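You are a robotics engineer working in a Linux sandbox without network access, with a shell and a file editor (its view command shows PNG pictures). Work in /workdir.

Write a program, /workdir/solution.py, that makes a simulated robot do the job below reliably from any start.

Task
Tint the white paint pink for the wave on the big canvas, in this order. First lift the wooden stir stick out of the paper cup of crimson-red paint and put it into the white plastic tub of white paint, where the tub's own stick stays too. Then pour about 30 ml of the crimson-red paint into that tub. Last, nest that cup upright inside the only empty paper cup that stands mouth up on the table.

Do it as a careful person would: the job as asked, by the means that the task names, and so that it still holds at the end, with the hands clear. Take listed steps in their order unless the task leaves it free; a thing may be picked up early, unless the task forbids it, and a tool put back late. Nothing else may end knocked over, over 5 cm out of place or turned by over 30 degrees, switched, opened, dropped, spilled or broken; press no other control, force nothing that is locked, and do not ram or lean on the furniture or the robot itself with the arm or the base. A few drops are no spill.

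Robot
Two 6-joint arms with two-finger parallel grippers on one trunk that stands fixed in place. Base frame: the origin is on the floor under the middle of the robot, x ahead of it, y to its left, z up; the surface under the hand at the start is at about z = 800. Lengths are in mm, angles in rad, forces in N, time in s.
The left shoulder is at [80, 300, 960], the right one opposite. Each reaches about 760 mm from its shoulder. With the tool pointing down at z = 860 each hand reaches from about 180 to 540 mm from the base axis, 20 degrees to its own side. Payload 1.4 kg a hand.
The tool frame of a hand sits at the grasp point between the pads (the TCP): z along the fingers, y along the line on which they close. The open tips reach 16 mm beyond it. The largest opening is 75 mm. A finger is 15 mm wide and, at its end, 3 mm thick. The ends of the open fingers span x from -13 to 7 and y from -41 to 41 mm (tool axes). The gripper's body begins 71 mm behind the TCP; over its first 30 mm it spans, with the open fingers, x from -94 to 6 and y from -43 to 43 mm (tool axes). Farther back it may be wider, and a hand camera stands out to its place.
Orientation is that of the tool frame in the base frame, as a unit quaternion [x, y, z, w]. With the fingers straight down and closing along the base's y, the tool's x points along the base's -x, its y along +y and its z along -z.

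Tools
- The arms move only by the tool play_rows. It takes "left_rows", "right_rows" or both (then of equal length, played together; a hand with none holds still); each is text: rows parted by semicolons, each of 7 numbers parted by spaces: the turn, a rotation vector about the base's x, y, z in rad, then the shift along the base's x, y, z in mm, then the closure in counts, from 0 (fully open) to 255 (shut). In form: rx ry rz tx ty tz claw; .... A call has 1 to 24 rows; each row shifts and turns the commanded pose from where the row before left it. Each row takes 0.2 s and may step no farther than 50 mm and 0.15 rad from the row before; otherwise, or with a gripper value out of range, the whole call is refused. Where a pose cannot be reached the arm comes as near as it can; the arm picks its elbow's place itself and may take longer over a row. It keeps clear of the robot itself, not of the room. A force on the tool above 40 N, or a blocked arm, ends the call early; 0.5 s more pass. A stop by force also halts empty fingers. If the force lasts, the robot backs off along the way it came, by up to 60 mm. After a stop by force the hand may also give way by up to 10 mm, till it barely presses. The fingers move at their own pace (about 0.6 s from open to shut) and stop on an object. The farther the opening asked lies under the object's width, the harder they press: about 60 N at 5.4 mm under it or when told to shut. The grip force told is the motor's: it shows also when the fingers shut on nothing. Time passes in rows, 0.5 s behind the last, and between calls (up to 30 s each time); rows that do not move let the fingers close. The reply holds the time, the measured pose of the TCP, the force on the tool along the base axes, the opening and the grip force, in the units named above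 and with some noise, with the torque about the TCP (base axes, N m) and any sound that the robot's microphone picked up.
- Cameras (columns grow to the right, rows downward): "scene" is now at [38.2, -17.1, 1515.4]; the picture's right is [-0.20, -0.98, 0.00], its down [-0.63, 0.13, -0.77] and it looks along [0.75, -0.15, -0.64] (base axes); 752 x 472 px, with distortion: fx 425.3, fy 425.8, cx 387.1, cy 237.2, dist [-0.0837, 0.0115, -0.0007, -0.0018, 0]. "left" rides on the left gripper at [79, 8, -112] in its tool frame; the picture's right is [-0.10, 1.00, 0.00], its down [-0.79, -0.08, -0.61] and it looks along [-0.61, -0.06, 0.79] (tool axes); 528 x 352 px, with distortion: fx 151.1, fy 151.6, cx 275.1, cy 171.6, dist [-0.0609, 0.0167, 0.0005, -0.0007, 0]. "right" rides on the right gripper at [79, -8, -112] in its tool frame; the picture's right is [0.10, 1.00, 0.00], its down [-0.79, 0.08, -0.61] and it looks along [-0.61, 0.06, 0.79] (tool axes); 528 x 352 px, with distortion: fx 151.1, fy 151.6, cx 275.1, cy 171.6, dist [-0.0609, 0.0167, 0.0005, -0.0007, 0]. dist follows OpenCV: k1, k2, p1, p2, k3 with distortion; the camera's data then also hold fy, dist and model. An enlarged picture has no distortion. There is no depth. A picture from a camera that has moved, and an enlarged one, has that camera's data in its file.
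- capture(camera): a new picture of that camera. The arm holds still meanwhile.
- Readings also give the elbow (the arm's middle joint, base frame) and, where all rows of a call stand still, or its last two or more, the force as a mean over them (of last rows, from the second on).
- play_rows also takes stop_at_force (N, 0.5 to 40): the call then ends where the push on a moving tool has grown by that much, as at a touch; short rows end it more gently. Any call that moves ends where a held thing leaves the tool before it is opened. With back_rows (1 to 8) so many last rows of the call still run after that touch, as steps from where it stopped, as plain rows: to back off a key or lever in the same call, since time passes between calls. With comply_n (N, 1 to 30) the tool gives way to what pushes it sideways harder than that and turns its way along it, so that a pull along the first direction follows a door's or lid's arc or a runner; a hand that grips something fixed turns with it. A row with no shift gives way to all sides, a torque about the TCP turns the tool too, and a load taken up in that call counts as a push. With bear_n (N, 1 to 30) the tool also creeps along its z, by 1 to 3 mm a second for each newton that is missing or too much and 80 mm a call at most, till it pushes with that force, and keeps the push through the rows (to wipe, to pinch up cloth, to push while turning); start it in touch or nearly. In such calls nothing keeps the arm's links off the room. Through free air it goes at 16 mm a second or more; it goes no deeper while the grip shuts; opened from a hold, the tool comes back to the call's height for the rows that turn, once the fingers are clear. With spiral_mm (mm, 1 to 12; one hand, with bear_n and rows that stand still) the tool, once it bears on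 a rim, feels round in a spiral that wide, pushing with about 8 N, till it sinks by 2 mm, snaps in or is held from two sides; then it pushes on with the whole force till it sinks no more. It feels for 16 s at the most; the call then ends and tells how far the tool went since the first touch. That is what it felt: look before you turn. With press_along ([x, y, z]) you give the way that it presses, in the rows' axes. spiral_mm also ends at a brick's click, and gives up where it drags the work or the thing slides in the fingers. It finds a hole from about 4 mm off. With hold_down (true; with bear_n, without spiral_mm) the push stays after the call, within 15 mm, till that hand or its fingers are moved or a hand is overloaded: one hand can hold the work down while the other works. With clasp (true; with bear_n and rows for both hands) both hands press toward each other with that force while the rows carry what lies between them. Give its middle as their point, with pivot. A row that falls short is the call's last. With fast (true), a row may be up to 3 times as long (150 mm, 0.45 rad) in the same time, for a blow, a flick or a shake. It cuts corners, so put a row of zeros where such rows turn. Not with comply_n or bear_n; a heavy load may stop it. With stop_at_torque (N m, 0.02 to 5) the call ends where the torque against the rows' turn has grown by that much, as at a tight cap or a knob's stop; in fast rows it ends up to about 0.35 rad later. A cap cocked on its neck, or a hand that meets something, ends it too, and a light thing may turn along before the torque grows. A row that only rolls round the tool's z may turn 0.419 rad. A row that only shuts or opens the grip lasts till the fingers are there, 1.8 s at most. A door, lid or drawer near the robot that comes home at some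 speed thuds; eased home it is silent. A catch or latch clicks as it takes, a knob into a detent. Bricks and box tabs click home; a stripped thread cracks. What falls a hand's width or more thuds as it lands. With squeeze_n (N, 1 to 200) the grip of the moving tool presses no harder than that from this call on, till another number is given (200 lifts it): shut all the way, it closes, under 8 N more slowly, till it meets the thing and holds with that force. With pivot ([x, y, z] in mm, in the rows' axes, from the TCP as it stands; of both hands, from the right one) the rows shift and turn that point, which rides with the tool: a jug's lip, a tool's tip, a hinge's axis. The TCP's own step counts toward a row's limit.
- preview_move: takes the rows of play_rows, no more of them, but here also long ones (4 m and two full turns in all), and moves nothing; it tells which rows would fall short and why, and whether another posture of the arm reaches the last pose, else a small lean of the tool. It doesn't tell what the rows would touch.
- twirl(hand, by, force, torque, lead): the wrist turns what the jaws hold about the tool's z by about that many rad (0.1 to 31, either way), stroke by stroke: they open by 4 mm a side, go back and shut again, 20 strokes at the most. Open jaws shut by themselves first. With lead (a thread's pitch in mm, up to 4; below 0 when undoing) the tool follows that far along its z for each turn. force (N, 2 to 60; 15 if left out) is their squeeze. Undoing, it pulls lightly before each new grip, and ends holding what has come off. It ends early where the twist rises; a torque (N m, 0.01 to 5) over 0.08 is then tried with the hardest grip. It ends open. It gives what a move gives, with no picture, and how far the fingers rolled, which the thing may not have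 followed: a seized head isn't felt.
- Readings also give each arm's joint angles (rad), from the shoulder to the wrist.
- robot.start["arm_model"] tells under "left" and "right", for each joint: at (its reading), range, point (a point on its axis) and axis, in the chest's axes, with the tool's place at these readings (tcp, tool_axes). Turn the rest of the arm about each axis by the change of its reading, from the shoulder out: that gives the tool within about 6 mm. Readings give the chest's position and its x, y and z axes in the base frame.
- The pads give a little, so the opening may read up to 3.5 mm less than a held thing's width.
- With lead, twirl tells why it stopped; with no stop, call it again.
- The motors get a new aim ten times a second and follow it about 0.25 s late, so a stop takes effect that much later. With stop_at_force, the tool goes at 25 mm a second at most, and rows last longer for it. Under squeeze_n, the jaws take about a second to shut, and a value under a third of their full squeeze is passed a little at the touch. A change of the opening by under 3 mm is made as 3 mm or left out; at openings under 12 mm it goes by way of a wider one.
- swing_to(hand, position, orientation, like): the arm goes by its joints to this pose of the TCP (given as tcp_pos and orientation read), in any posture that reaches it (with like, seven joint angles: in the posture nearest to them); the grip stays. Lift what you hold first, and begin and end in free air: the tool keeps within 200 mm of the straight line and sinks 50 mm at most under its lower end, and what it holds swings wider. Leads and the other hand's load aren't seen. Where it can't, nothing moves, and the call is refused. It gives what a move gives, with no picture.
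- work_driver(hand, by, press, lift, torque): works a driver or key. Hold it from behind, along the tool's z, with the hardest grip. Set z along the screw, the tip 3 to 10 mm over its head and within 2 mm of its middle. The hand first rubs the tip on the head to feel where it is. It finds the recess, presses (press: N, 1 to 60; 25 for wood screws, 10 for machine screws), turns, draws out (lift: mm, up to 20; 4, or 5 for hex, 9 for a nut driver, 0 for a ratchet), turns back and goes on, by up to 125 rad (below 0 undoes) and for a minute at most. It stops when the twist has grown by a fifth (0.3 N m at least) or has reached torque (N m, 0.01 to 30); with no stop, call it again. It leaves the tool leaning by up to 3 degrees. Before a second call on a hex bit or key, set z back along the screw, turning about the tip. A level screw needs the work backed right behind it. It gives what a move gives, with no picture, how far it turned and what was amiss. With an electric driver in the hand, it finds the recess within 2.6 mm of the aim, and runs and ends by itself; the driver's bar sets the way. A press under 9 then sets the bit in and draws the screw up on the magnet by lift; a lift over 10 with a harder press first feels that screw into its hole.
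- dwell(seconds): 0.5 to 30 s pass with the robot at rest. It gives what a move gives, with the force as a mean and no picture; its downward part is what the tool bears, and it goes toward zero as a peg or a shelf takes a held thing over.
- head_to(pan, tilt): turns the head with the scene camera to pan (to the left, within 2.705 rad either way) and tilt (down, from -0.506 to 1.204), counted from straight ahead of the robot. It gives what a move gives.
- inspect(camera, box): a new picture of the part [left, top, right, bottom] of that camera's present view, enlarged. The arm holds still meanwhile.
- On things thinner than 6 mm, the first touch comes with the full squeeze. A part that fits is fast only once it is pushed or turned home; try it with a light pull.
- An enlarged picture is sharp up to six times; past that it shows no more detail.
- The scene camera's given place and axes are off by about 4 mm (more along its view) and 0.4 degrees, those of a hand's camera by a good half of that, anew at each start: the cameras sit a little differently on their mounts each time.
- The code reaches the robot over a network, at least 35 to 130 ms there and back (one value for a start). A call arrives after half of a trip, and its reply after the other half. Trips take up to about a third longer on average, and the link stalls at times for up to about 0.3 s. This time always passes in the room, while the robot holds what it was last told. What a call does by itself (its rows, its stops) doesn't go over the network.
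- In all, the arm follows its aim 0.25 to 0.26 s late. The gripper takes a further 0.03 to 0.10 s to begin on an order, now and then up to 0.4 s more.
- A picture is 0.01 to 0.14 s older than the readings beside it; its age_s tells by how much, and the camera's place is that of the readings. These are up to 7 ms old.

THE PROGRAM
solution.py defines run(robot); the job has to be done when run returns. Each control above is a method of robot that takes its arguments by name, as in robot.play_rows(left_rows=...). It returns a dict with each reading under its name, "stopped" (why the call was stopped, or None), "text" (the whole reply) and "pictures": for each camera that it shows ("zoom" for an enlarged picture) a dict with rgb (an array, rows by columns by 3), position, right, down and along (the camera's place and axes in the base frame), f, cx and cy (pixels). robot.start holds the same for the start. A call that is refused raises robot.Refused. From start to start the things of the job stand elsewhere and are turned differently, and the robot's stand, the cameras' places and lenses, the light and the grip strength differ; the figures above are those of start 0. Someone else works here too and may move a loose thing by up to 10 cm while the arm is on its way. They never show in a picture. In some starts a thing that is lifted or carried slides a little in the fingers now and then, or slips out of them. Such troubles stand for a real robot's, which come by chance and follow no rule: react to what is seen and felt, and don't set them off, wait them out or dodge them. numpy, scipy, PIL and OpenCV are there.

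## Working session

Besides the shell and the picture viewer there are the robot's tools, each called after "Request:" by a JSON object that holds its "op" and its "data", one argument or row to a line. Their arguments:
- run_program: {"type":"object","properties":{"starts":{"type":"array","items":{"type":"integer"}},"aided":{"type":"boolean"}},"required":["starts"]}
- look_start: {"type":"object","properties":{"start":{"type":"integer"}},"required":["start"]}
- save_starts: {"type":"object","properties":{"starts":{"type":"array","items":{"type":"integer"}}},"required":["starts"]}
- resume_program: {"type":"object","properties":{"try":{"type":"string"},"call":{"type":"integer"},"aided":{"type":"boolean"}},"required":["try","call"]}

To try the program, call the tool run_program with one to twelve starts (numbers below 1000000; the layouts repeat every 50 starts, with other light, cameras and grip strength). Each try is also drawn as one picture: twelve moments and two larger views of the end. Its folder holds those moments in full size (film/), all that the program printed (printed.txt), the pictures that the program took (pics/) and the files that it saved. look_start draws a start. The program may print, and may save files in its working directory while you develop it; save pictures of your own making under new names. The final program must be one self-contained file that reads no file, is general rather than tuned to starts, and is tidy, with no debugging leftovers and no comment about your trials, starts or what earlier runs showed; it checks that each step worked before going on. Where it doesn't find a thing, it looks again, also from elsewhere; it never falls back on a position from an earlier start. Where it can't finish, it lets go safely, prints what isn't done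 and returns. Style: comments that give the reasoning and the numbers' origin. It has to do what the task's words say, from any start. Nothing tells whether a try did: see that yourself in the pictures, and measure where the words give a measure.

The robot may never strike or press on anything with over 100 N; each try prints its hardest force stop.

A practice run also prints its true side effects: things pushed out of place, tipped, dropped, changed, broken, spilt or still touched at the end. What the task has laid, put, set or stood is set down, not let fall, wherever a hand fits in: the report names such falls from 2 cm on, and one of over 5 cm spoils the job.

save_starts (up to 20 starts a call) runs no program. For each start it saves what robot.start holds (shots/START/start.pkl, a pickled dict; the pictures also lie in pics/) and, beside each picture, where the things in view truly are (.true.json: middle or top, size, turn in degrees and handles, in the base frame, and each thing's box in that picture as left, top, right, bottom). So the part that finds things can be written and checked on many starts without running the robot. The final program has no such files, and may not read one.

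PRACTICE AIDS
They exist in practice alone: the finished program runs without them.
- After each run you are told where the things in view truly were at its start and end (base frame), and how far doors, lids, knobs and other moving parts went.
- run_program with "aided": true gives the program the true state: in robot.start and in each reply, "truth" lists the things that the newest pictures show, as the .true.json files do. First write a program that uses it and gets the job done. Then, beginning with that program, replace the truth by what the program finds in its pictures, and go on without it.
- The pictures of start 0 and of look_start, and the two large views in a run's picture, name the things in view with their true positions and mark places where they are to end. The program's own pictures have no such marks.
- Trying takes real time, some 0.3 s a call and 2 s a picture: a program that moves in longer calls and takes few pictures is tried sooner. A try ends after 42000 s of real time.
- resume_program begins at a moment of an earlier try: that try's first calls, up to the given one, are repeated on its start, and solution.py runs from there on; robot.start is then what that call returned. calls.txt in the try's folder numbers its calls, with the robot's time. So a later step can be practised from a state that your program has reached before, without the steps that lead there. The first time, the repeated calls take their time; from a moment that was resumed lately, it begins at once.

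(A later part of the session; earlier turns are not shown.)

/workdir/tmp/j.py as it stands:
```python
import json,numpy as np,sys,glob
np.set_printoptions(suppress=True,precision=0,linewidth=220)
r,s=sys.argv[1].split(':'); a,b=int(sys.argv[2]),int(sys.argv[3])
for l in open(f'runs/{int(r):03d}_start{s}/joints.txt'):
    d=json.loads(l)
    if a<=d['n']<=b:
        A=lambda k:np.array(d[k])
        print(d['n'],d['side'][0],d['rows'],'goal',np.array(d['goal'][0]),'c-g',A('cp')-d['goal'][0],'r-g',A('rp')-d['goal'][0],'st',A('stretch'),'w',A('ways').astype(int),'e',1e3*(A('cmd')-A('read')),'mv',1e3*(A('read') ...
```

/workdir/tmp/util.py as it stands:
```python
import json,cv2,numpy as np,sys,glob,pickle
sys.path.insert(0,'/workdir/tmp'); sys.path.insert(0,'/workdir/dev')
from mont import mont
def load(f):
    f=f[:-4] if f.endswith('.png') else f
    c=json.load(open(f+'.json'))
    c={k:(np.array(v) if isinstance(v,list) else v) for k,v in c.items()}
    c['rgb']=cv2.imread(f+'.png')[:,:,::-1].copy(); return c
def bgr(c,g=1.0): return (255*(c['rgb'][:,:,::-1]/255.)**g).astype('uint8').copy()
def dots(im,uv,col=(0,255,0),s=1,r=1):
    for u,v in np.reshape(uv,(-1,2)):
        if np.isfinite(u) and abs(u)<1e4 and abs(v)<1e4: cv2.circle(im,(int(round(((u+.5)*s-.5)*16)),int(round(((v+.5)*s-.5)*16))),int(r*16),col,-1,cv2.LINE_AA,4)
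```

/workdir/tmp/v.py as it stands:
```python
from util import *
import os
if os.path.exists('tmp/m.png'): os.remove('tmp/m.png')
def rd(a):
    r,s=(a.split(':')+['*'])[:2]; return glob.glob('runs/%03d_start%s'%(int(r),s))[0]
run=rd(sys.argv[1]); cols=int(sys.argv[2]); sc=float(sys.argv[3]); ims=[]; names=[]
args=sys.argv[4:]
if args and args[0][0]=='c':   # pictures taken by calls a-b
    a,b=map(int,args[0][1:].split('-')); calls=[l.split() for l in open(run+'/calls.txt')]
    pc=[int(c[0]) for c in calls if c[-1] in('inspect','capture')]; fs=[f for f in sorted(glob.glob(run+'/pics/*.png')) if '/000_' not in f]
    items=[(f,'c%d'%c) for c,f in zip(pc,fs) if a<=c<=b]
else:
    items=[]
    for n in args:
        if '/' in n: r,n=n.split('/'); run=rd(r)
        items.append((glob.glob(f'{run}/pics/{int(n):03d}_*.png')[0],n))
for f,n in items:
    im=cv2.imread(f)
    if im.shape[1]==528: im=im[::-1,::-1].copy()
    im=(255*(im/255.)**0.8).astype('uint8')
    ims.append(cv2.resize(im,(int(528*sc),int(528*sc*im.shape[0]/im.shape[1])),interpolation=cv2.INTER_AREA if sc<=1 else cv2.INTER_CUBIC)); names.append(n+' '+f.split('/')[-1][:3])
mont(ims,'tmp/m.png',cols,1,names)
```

Request:
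{"op": "run_program", "data": {
  "starts": [53,67,68,88,137,83,52,69]
}}

```text
start 53: the program ran to its end; ended at 236 s after 182 calls; force stops 0; side effects: none; picture: runs/048_start53/film.png
truly, at the start (base frame, mm): magenta stir stick middle [625.0, -112.0, 867.0], turned 148.0 degrees; white paint tub middle [460.0, -185.0, 854.0], turned 90.0 degrees; magenta paint cup middle [643.0, -123.0, 839.0], turned 90.0 degrees; empty paper cup middle [759.0, 79.0, 839.0], turned -49.0 degrees; white stir stick middle [457.0, -176.0, 861.0], turned 109.0 degrees; upturned paper cup middle [604.0, -228.0, 839.0], turned -50.0 degrees; airbrush trigger middle [462.0, -35.0, 811.0], slid to -0.0 (shut 0.0, open 3.0); airbrush middle [472.0, -8.0, 808.0], turned 179.0 degrees; blue stir stick middle [708.0, -68.0, 867.0], turned -173.0 degrees; blue paint cup middle [729.0, -66.0, 839.0], turned 90.0 degrees; large wet canvas middle [800.0, -500.0, 893.0], turned 90.0 degrees
truly, at the end (base frame, mm): magenta stir stick middle [442.0, -181.0, 863.0], turned 115.0 degrees; white paint tub middle [460.0, -185.0, 854.0], turned 90.0 degrees; magenta paint cup middle [760.0, 78.0, 868.0], turned 86.0 degrees; empty paper cup middle [760.0, 78.0, 839.0], turned -46.0 degrees; white stir stick middle [457.0, -176.0, 862.0], turned 109.0 degrees; upturned paper cup middle [604.0, -228.0, 839.0], turned -50.0 degrees
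truly, parts that move: airbrush trigger slides from 0 (shut) to 3 (open) mm: -0 at the start, -0 to -0 on the way, -0 at the end; relief valve pull knob slides from 0 (shut) to 5 (open) mm: -0 at the start, -0 to -0 on the way, -0 at the end
Done: about 33 ml poured.
shut l 14.5 [583.5 -94.1 906.9] az-28 p25
release stick [ 442.3 -210.9  801.7] tilt 17.2
shut l 60.1 [ 621.8 -115.4  864.8] az-24 p28
meter: paint 84 poured 0 tilt 64.0 (nom 65.0) true None 0 0 1 2 5 8 12 15 19 22 25 25 25 26 29 31 33 36
poured 33.0
release cup [745.8  75.8 834.5] tilt 2.1

start 67: the program ran to its end; ended at 202 s after 166 calls; force stops 0; side effects: none; picture: runs/048_start67/film.png
truly, at the start (base frame, mm): magenta stir stick middle [575.0, -62.0, 867.0], turned 148.0 degrees; white paint tub middle [410.0, -135.0, 854.0], turned 90.0 degrees; magenta paint cup middle [593.0, -73.0, 839.0], turned 90.0 degrees; empty paper cup middle [653.0, 113.0, 839.0], turned 144.0 degrees; white stir stick middle [407.0, -126.0, 861.0], turned 109.0 degrees; upturned paper cup middle [554.0, -178.0, 839.0], turned -50.0 degrees; airbrush middle [422.0, 42.0, 808.0], turned 179.0 degrees; airbrush trigger middle [412.0, 15.0, 811.0], slid to -0.0 (shut 0.0, open 3.0); blue stir stick middle [658.0, -18.0, 867.0], turned -173.0 degrees; large wet canvas middle [750.0, -450.0, 893.0], turned 90.0 degrees; blue paint cup middle [679.0, -16.0, 839.0], turned 90.0 degrees
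truly, at the end (base frame, mm): magenta stir stick middle [419.0, -115.0, 865.0], turned 130.0 degrees; white paint tub middle [410.0, -135.0, 854.0], turned 90.0 degrees; magenta paint cup middle [649.0, 115.0, 868.0], turned 103.0 degrees; empty paper cup middle [649.0, 115.0, 839.0], turned 134.0 degrees; white stir stick middle [406.0, -127.0, 862.0], turned 109.0 degrees; upturned paper cup middle [554.0, -178.0, 839.0], turned -50.0 degrees; upturned paper cup middle [554.0, -722.0, 839.0], turned -50.0 degrees
truly, parts that move: airbrush trigger slides from 0 (shut) to 3 (open) mm: -0 at the start, -0 to -0 on the way, -0 at the end
Done: about 28 ml poured.
shut l 14.6 [560.5 -43.1 906.8] az-30 p25
release stick [ 446.6 -132.   808. ] tilt 12.2
shut l 58.8 [601.9 -68.6 864.7] az-16 p28
meter: paint 104 poured 0 tilt 61.8 (nom 59.5) true None 0 0 -1 -1 0 -1 -1 2 3 6 8 15 17 16 18 17 21 24
poured 28.4
release cup [660.2 116.2 828.1] tilt 0.4

start 68: the program ran to its end; ended at 335 s after 265 calls; force stops 0; side effects: blue stick was pushed out of place; picture: runs/048_start68/film.png
truly, at the start (base frame, mm): magenta stir stick middle [575.0, -62.0, 867.0], turned 148.0 degrees; white paint tub middle [410.0, -135.0, 854.0], turned 90.0 degrees; magenta paint cup middle [593.0, -73.0, 839.0], turned 90.0 degrees; empty paper cup middle [674.0, 94.0, 839.0], turned 152.0 degrees; white stir stick middle [407.0, -126.0, 861.0], turned 109.0 degrees; upturned paper cup middle [554.0, -178.0, 839.0], turned -50.0 degrees; airbrush middle [422.0, 42.0, 808.0], turned 179.0 degrees; airbrush trigger middle [412.0, 15.0, 811.0], slid to -0.0 (shut 0.0, open 3.0); large wet canvas middle [750.0, -450.0, 893.0], turned 90.0 degrees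; blue stir stick middle [658.0, -18.0, 867.0], turned -173.0 degrees; blue paint cup middle [679.0, -16.0, 839.0], turned 90.0 degrees; upturned paper cup middle [554.0, -722.0, 839.0], turned -50.0 degrees
truly, at the end (base frame, mm): magenta stir stick middle [396.0, -131.0, 863.0], turned 110.0 degrees; white paint tub middle [410.0, -135.0, 854.0], turned 90.0 degrees; magenta paint cup middle [673.0, 94.0, 870.0], turned 87.0 degrees; empty paper cup middle [673.0, 94.0, 839.0], turned 152.0 degrees; white stir stick middle [410.0, -125.0, 861.0], turned 110.0 degrees; upturned paper cup middle [554.0, -178.0, 839.0], turned -50.0 degrees; upturned paper cup middle [554.0, -722.0, 839.0], turned -50.0 degrees
truly, parts that move: airbrush trigger slides from 0 (shut) to 3 (open) mm: -0 at the start, -0 to -0 on the way, -0 at the end
Setback: the left arm fell short
Done: about 26 ml poured.
shut l 14.6 [558.8 -42.5 907.6] az-30 p25
release stick [ 400.4 -147.   802.4] tilt 11.7
TROUBLE 78 the left arm fell short
shut l 58.8 [600.7 -68.  864.3] az-17 p28
meter: paint 108 poured 0 tilt 60.3 (nom 58.3) true None 0 0 0 1 1 1 1 2 5 4 6 8 11 15 15 17 19 23
meter: paint 108 poured 20 tilt 60.5 (nom 58.3) true None 0 -1 0 0 0 -3 -4 -3 -2 -1 3
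meter: paint 108 poured 25 tilt 59.6 (nom 58.3) true None 0 0 -1 -2 -1 -2 0
poured 26.1
release cup [684.6  98.8 831.1] tilt 0.4

start 88: the program ran to its end; ended at 365 s after 237 calls; force stops 0; side effects: none; picture: runs/048_start88/film.png
truly, at the start (base frame, mm): magenta stir stick middle [675.0, -12.0, 867.0], turned 148.0 degrees; white paint tub middle [510.0, -85.0, 854.0], turned 90.0 degrees; magenta paint cup middle [693.0, -23.0, 839.0], turned 90.0 degrees; empty paper cup middle [811.0, 124.0, 839.0], turned 3.0 degrees; white stir stick middle [507.0, -76.0, 861.0], turned 109.0 degrees; airbrush middle [522.0, 92.0, 808.0], turned 179.0 degrees; airbrush trigger middle [512.0, 65.0, 811.0], slid to -0.0 (shut 0.0, open 3.0); upturned paper cup middle [654.0, -128.0, 839.0], turned -50.0 degrees
truly, at the end (base frame, mm): magenta stir stick middle [483.0, -70.0, 868.0], turned 96.0 degrees; white paint tub middle [510.0, -85.0, 854.0], turned 90.0 degrees; magenta paint cup middle [814.0, 124.0, 870.0], turned 86.0 degrees; empty paper cup middle [814.0, 124.0, 839.0], turned 0.0 degrees; white stir stick middle [507.0, -76.0, 861.0], turned 109.0 degrees
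truly, parts that move: airbrush trigger slides from 0 (shut) to 3 (open) mm: -0 at the start, -0 to -0 on the way, -0 at the end
Done: about 28 ml poured.
shut l 14.7 [659.8  14.4 909.9] az-32 p24
release stick [493.6 -87.9 807.6] tilt 11.9
shut l 60.5 [692.2 -11.5 869.9] az-11 p19
release cup [660.3  10.  798.8] tilt 0.2
shut l 58.4 [655.8  17.1 869.6] az-56 p19
release cup [618.    8.4 801.6] tilt 0.6
shut l 59.1 [615.3  15.1 870.3] az-69 p19
meter: paint 103 poured 0 tilt 59.5 (nom 59.6) true None 0 0 0 1 0 2 7 8 10 11 20 21 23 28 31
poured 28.3
release cup [827.1 136.5 845.9] tilt 10.4

start 137: the program ran to its end; ended at 215 s after 159 calls; force stops 0; side effects: none; picture: runs/048_start137/film.png
truly, at the start (base frame, mm): magenta stir stick middle [675.0, -12.0, 867.0], turned 148.0 degrees; white paint tub middle [510.0, -85.0, 854.0], turned 90.0 degrees; magenta paint cup middle [693.0, -23.0, 839.0], turned 90.0 degrees; empty paper cup middle [805.0, 137.0, 839.0], turned -99.0 degrees; white stir stick middle [507.0, -76.0, 861.0], turned 109.0 degrees; airbrush middle [522.0, 92.0, 808.0], turned 179.0 degrees; airbrush trigger middle [512.0, 65.0, 811.0], slid to -0.0 (shut 0.0, open 3.0); upturned paper cup middle [654.0, -128.0, 839.0], turned -50.0 degrees; blue stir stick middle [758.0, 32.0, 867.0], turned -173.0 degrees
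truly, at the end (base frame, mm): magenta stir stick middle [491.0, -77.0, 864.0], turned 105.0 degrees; white paint tub middle [510.0, -85.0, 854.0], turned 90.0 degrees; magenta paint cup middle [808.0, 134.0, 870.0], turned 90.0 degrees; empty paper cup middle [808.0, 135.0, 839.0], turned -103.0 degrees; white stir stick middle [508.0, -76.0, 861.0], turned 108.0 degrees; airbrush middle [522.0, 92.0, 808.0], turned 179.0 degrees
truly, parts that move: airbrush trigger slides from 0 (shut) to 3 (open) mm: -0 at the start, -0 to -0 on the way, -0 at the end
Done: about 31 ml poured.
shut l 14.7 [636.1   8.3 909.1] az-32 p25
release stick [480.8 -95.8 805. ] tilt 19.9
shut l 59.6 [671.  -16.8 867.4] az-12 p19
meter: paint 93 poured 0 tilt 62.7 (nom 62.5) true None 0 0 0 2 5 7 9 13 16 21 22 23 25 25 28 32
poured 30.7
release cup [790.3 140.1 829.6] tilt 5.0

start 83: the program ran to its end; ended at 322 s after 211 calls; force stops 0; side effects: none; picture: runs/048_start83/film.png
truly, at the start (base frame, mm): magenta stir stick middle [725.0, -62.0, 867.0], turned 148.0 degrees; white paint tub middle [560.0, -135.0, 854.0], turned 90.0 degrees; magenta paint cup middle [743.0, -73.0, 839.0], turned 90.0 degrees; empty paper cup middle [737.0, 63.0, 839.0], turned 99.0 degrees; white stir stick middle [557.0, -126.0, 861.0], turned 109.0 degrees; airbrush middle [572.0, 42.0, 808.0], turned 179.0 degrees; upturned paper cup middle [704.0, -178.0, 839.0], turned -50.0 degrees
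truly, at the end (base frame, mm): magenta stir stick middle [543.0, -132.0, 863.0], turned 116.0 degrees; white paint tub middle [560.0, -135.0, 854.0], turned 90.0 degrees; magenta paint cup middle [740.0, 72.0, 868.0], turned 118.0 degrees; empty paper cup middle [740.0, 72.0, 839.0], turned 118.0 degrees; white stir stick middle [558.0, -127.0, 862.0], turned 110.0 degrees
truly, parts that move: airbrush trigger slides from 0 (shut) to 3 (open) mm: -0 at the start, -0 to -0 on the way, -0 at the end
Done: about 26 ml poured.
shut l 14.6 [689.7 -55.9 906.6] az-34 p21
release stick [ 543.9 -171.3  805.3] tilt 19.9
shut r 58.9 [727.4 -82.1 868.1] az-15 p18
meter: paint 82 poured 0 tilt 67.0 (nom 65.7) true None 0 1 1 1 0 1 8 8 12 13 16 19 23 26 28 28 29 29 31
poured 26.1
release cup [595.5  72.7 807.8] tilt 16.3
shut l 57.0 [598.9  71.9 864. ] az-14 p25
release cup [722.1  52.1 823.4] tilt 1.2

start 52: the program ran to its end; ended at 292 s after 207 calls; force stops 0; side effects: none; picture: runs/048_start52/film.png
truly, at the start (base frame, mm): magenta stir stick middle [675.0, -112.0, 867.0], turned 148.0 degrees; white paint tub middle [510.0, -185.0, 854.0], turned 90.0 degrees; magenta paint cup middle [693.0, -123.0, 839.0], turned 90.0 degrees; empty paper cup middle [715.0, 88.0, 839.0], turned 10.0 degrees; white stir stick middle [507.0, -176.0, 861.0], turned 109.0 degrees; upturned paper cup middle [654.0, -228.0, 839.0], turned -50.0 degrees; airbrush trigger middle [512.0, -35.0, 811.0], slid to -0.0 (shut 0.0, open 3.0); airbrush middle [522.0, -8.0, 808.0], turned 179.0 degrees; blue stir stick middle [758.0, -68.0, 867.0], turned -173.0 degrees
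truly, at the end (base frame, mm): magenta stir stick middle [519.0, -166.0, 865.0], turned 128.0 degrees; white paint tub middle [510.0, -185.0, 854.0], turned 90.0 degrees; magenta paint cup middle [712.0, 89.0, 868.0], turned 107.0 degrees; empty paper cup middle [712.0, 89.0, 839.0], turned 9.0 degrees; white stir stick middle [506.0, -177.0, 861.0], turned 110.0 degrees; upturned paper cup middle [654.0, -228.0, 839.0], turned -50.0 degrees
truly, parts that move: airbrush trigger slides from 0 (shut) to 3 (open) mm: -0 at the start, -0 to -0 on the way, -0 at the end
Done: about 29 ml poured.
shut l 14.6 [646.6 -89.9 907.9] az-32 p20
release stick [ 533.3 -178.2  807.1] tilt 20.2
shut r 58.5 [ 687.3 -117.8  864. ] az-11 p28
release cup [553.3 -58.4 803.3] tilt 1.4
shut l 59.7 [553.2 -56.3 863.5] az-33 p28
meter: paint 102 poured 0 tilt 61.1 (nom 59.9) true None 0 -1 2 2 1 2 3 5 6 11 15 17 20 19 20 22 25 28 28 28 29
poured 29.2
release cup [710.5  92.1 832.5] tilt 0.2

start 69: the program ran to its end; ended at 232 s after 168 calls; force stops 0; side effects: none; picture: runs/048_start69/film.png
truly, at the start (base frame, mm): magenta stir stick middle [675.0, -62.0, 867.0], turned 148.0 degrees; white paint tub middle [510.0, -135.0, 854.0], turned 90.0 degrees; magenta paint cup middle [693.0, -73.0, 839.0], turned 90.0 degrees; empty paper cup middle [686.0, 134.0, 839.0], turned -30.0 degrees; white stir stick middle [507.0, -126.0, 861.0], turned 109.0 degrees; upturned paper cup middle [654.0, -178.0, 839.0], turned -50.0 degrees; airbrush middle [522.0, 42.0, 808.0], turned 179.0 degrees; airbrush trigger middle [512.0, 15.0, 811.0], slid to -0.0 (shut 0.0, open 3.0)
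truly, at the end (base frame, mm): magenta stir stick middle [496.0, -131.0, 863.0], turned 111.0 degrees; white paint tub middle [510.0, -135.0, 854.0], turned 90.0 degrees; magenta paint cup middle [686.0, 132.0, 868.0], turned 102.0 degrees; empty paper cup middle [686.0, 132.0, 839.0], turned -31.0 degrees; white stir stick middle [510.0, -125.0, 861.0], turned 111.0 degrees
truly, parts that move: airbrush trigger slides from 0 (shut) to 3 (open) mm: -0 at the start, -0 to -0 on the way, -0 at the end
Done: about 28 ml poured.
shut l 14.7 [647.1 -48.6 904.2] az-32 p25
release stick [ 489.5 -147.   804.9] tilt 12.0
shut l 59.5 [689.1 -73.1 867.3] az-12 p19
meter: paint 105 poured 0 tilt 60.2 (nom 59.2) true None 0 0 -1 -3 -1 0 3 5 9 13 15 18 21 22 23 26 25 26 30
poured 28.4
release cup [684.9 132.2 826.9] tilt 0.2
```

```bash
cd /workdir && grep -v "NOTE\|weak" runs/048_start68/log.txt | cut -c1-330 | awk '$1>=50 && $1<=112'; python3 tmp/j.py 048:68 60 82 | grep " l "; python3 tmp/v.py 048:68 3 0.9 c53-91
```

```text
 59 survey [('other', [690.0, -11.0], [], 39.4, 0), ('other', [817.0, -32.0], [166.0], 40.9, 0), ('empty', [685.0, 100.0], [], 21.8, 0), ('red', [603.0, -69.0], [], 47.7, 0), ('other', [923.0, -59.0], [152.0], 47.1, 0), ('tub', [418.0, -132.0], [112.0], 64.1, 499)]
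 59 survey [('other', [690.0, -11.0], [], 39.4, 0), ('other', [817.0, -32.0], [166.0], 40.9, 0), ('empty', [685.0, 100.0], [], 21.8, 0), ('red', [603.0, -69.0], [], 47.7, 0), ('other', [923.0, -59.0], [152.0], 47.1, 0), ('tub', [418.0, -132.0], [112.0], 64.1, 499)]
 59 survey [('other', [690.0, -11.0], [], 39.4, 0), ('other', [817.0, -32.0], [166.0], 40.9, 0), ('empty', [685.0, 100.0], [], 21.8, 0), ('red', [603.0, -69.0], [], 47.7, 0), ('other', [923.0, -59.0], [152.0], 47.1, 0), ('tub', [418.0, -132.0], [112.0], 64.1, 499)]
 64   sight [-0.9  6.5  1.5] ax [-0.4 -1. ] off [ 11.9   6.6 -10.9] twist [ 2.8 -1.   0.1] tcp-base [-28.9  60.3 186.3]
 68 reach l [583.1 -28.2 923.5] az-64 p28 miss [-0.3  0.9 -4.1] tw [0.4 0.7 0.4] lead [-1.   0.1 -1.4] slack 74
 70   sight [-0.1 -0.9 -1. ] ax [ 0.2 -0.4] off [ 11.5   8.4 -10.3] twist [ 2.3 -1.2  0.1] tcp-base [-21.   42.4 120.3]
 73 reach l [586.2 -34.6 881.8] az-64 p28 miss [ 2.8 -0.4  3.3] tw [-0.4 -0.6 -0.1] lead [-4.4  3.2 -7. ] slack 75
 75   sight [0.3 3.1 0.1] ax [-0.   0.8] off [ 11.2   4.1 -10. ] twist [ 3.1 -1.2  0.1] tcp-base [-14.2  30.   85.2]
 78 TROUBLE 78 the left arm fell short
 91 survey [('other', [817.0, -32.0], [166.0], 40.9, 0), ('other', [671.0, -3.0], [], 39.2, 0), ('empty', [685.0, 100.0], [], 22.4, 0), ('red', [602.0, -69.0], [], 47.7, 0), ('other', [923.0, -59.0], [152.0], 47.1, 0), ('other', [730.0, -12.0], [], None, 0), ('tub', [418.0, -132.0], [112.0], 64.1, 498)]
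 91 survey [('other', [817.0, -32.0], [166.0], 40.9, 0), ('other', [671.0, -3.0], [], 39.2, 0), ('empty', [685.0, 100.0], [], 22.4, 0), ('red', [602.0, -69.0], [], 47.7, 0), ('other', [923.0, -59.0], [152.0], 47.1, 0), ('other', [730.0, -12.0], [], None, 0), ('tub', [418.0, -132.0], [112.0], 64.1, 498)]
 96   sight [  6.8 -11.4   4.4] ax [-1.8  2.4] off [ 10.3   7.6 -11. ] twist [ 5.5  0.6 -0. ] tcp-base [-68.7  22.9 187.9]
 98 reach l [558.7 -56.2 923.5] az-16 p28 miss [-0.3  0.1 -1.3] tw [-0.3  0.2  0. ] lead [0.3 0.1 0. ] slack 100
100   sight [1.  1.8 0.5] ax [-0.1  0.1] off [  9.5   5.7 -11.4] twist [ 5.6  0.7 -0. ] tcp-base [-44.7  11.  121.7]
102 reach l [565.5 -58.1 881.8] az-16 p28 miss [1.  0.8 0. ] tw [ 0.4  0.2 -0. ] lead [0.9 0.  2. ] slack 103
104   sight [-0.3 -0.4  0.1] ax [ 0.  -0.2] off [  9.8   6.4 -11.5] twist [ 5.4  0.7 -0. ] tcp-base [-35.4  12.3  81.8]
105 reach l [584.1 -63.6 871.5] az-16 p28 miss [ 0.  -1.1  1.2] tw [-0.1 -0.1 -0.3] lead [0.9 0.  2. ] slack 88
107   sight [-0.2 -0.6  0.1] ax [ 0.1 -0.1] off [  9.8   7.1 -11.6] twist [ 5.3  0.6 -0. ] tcp-base [-17.9   4.9  72.7]
108 reach l [599.4 -68.  863. ] az-16 p28 miss [ 0.2 -0.4  2. ] tw [-0.3 -0.3 -0.2] lead [0.9 0.  2. ] slack 75
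110   sight [-0.4 -0.3  0.1] ax [ 0.1 -0.2] off [ 10.2   7.7 -11.8] twist [ 5.1  0.5 -0. ] tcp-base [-2.2  1.1 64.9]
60 l 1 goal [ 310.  420. 1049.] c-g [0. 0. 1.] r-g [ 0. -0.  0.] st [187. 189.] w [ 1  1 -1  1 -1  1] e [  4.   8. -11.   9.  -4.   4.] mv [-0. -2.  1. -3.  1. -1.] 
61 l 19 goal [563. -15. 997.] c-g [-1. -2. -4.] r-g [-1.  0. -0.] st [66. 68.] w [-1  1 -1  1 -1  1] e [ -4.  14. -14.  11.  -3.   8.] mv [-1004.  1062.  -735.  -640.  -332.    28.] 
65 l 2 goal [565. -21. 999.] c-g [ 1. -2. -5.] r-g [ 0. -1. -0.] st [60. 61.] w [-1  1 -1  1  1  1] e [ -3.  12. -10.  11.   5.  10.] mv [-15.  23. -56.  40.  26.  12.] 
66 l 9 goal [571. -35. 934.] c-g [ -1.  -1. -10.] r-g [ 2. -3.  8.] st [74. 73.] w [-1  1  1 -1  1 -1] e [-1. 20. 12.  4.  8. -8.] mv [ -21.   89.   95. -211.   13.   -5.] 
67 l 2 goal [571. -35. 934.] c-g [ -2.   6. -18.] r-g [ 1.  2. -2.] st [75. 75.] w [ 1  1  1  1  1 -1] e [ 3. 20.  2. 22.  5. -7.] mv [ 6.  7. 14.  2.  2. -5.] 
68 l 2 goal [571. -35. 934.] c-g [ -1.  -1. -10.] r-g [-0.  1. -4.] st [72. 74.] w [-1  1 -1  1  1 -1] e [ -3.  14. -11.  13.  -1.  -3.] mv [-3.  5. -8. 13.  5. -5.] 
71 l 6 goal [575. -43. 892.] c-g [ -3.  -0. -11.] r-g [ 0. -1.  5.] st [77. 77.] w [-1  1  1 -1  1 -1] e [-3. 22.  2.  9.  4. -1.] mv [ -11.   71.   28. -120.    4.   -2.] 
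72 l 2 goal [575. -43. 892.] c-g [ -1.  -0. -10.] r-g [ 1. -3.  4.] st [74. 75.] w [-1  1 -1  1  1  1] e [-0. 21. -7. 25.  6. -0.] mv [ -3.   8. -11.   5.   1.  11.] 
73 l 2 goal [575. -43. 892.] c-g [ -4.   7. -19.] r-g [ 3. -0.  3.] st [77. 75.] w [ 1  1  1  1  1 -1] e [ 4. 19. 15. 33. 10. -9.] mv [ 5.  1. -1. -2. -2. -7.] 
76 l 4 goal [583. -56. 881.] c-g [ -3.   1. -10.] r-g [ 1. -2. 10.] st [66. 65.] w [-1  1 -1 -1  1 -1] e [  1.  26.   3.  18.   8. -11.] mv [-19.  56. -76.  -1.  12. -21.] 
77 l 3 goal [583. -56. 881.] c-g [ -5.   8. -17.] r-g [1. 0. 8.] st [67. 65.] w [ 1  1  1 -1  1 -1] e [  5.  23.  17.  27.  14. -12.] mv [ 5.  2. -1.  9. -7.  0.] 
78 l 2 goal [583. -56. 881.] c-g [ -8.   5. -17.] r-g [-1. -2.  7.] st [67. 65.] w [-1  1  1 -1  1 -1] e [ 1. 21. 15. 31. 16. -8.] mv [-5. -0.  3.  2.  4. -6.] 
79 l 1 goal [583. -56. 881.] c-g [ -8.   5. -17.] r-g [-2. -2.  7.] st [67. 66.] w [-1  1  1 -1  1 -1] e [ 2. 24. 10. 36. 12. -6.] mv [-1. -2.  5. -6.  3. -2.] 
80 l 7 goal [565. -22. 925.] c-g [-2.  2.  3.] r-g [ 1. -1. -3.] st [89. 88.] w [ 1 -1  1  1 -1  1] e [  5. -18.   8.  14.  -8.  -0.] mv [  47. -168.  158.   28.  -38.   37.] 
82 l 4 goal [565. -23. 989.] c-g [1. 1. 9.] r-g [-0.  0. -3.] st [64. 66.] w [ 1 -1 -1  1 -1  1] e [  2. -15. -14.  12.  -1.   2.] mv [   1.  -61. -160.  224.   -4.    2.] 
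```

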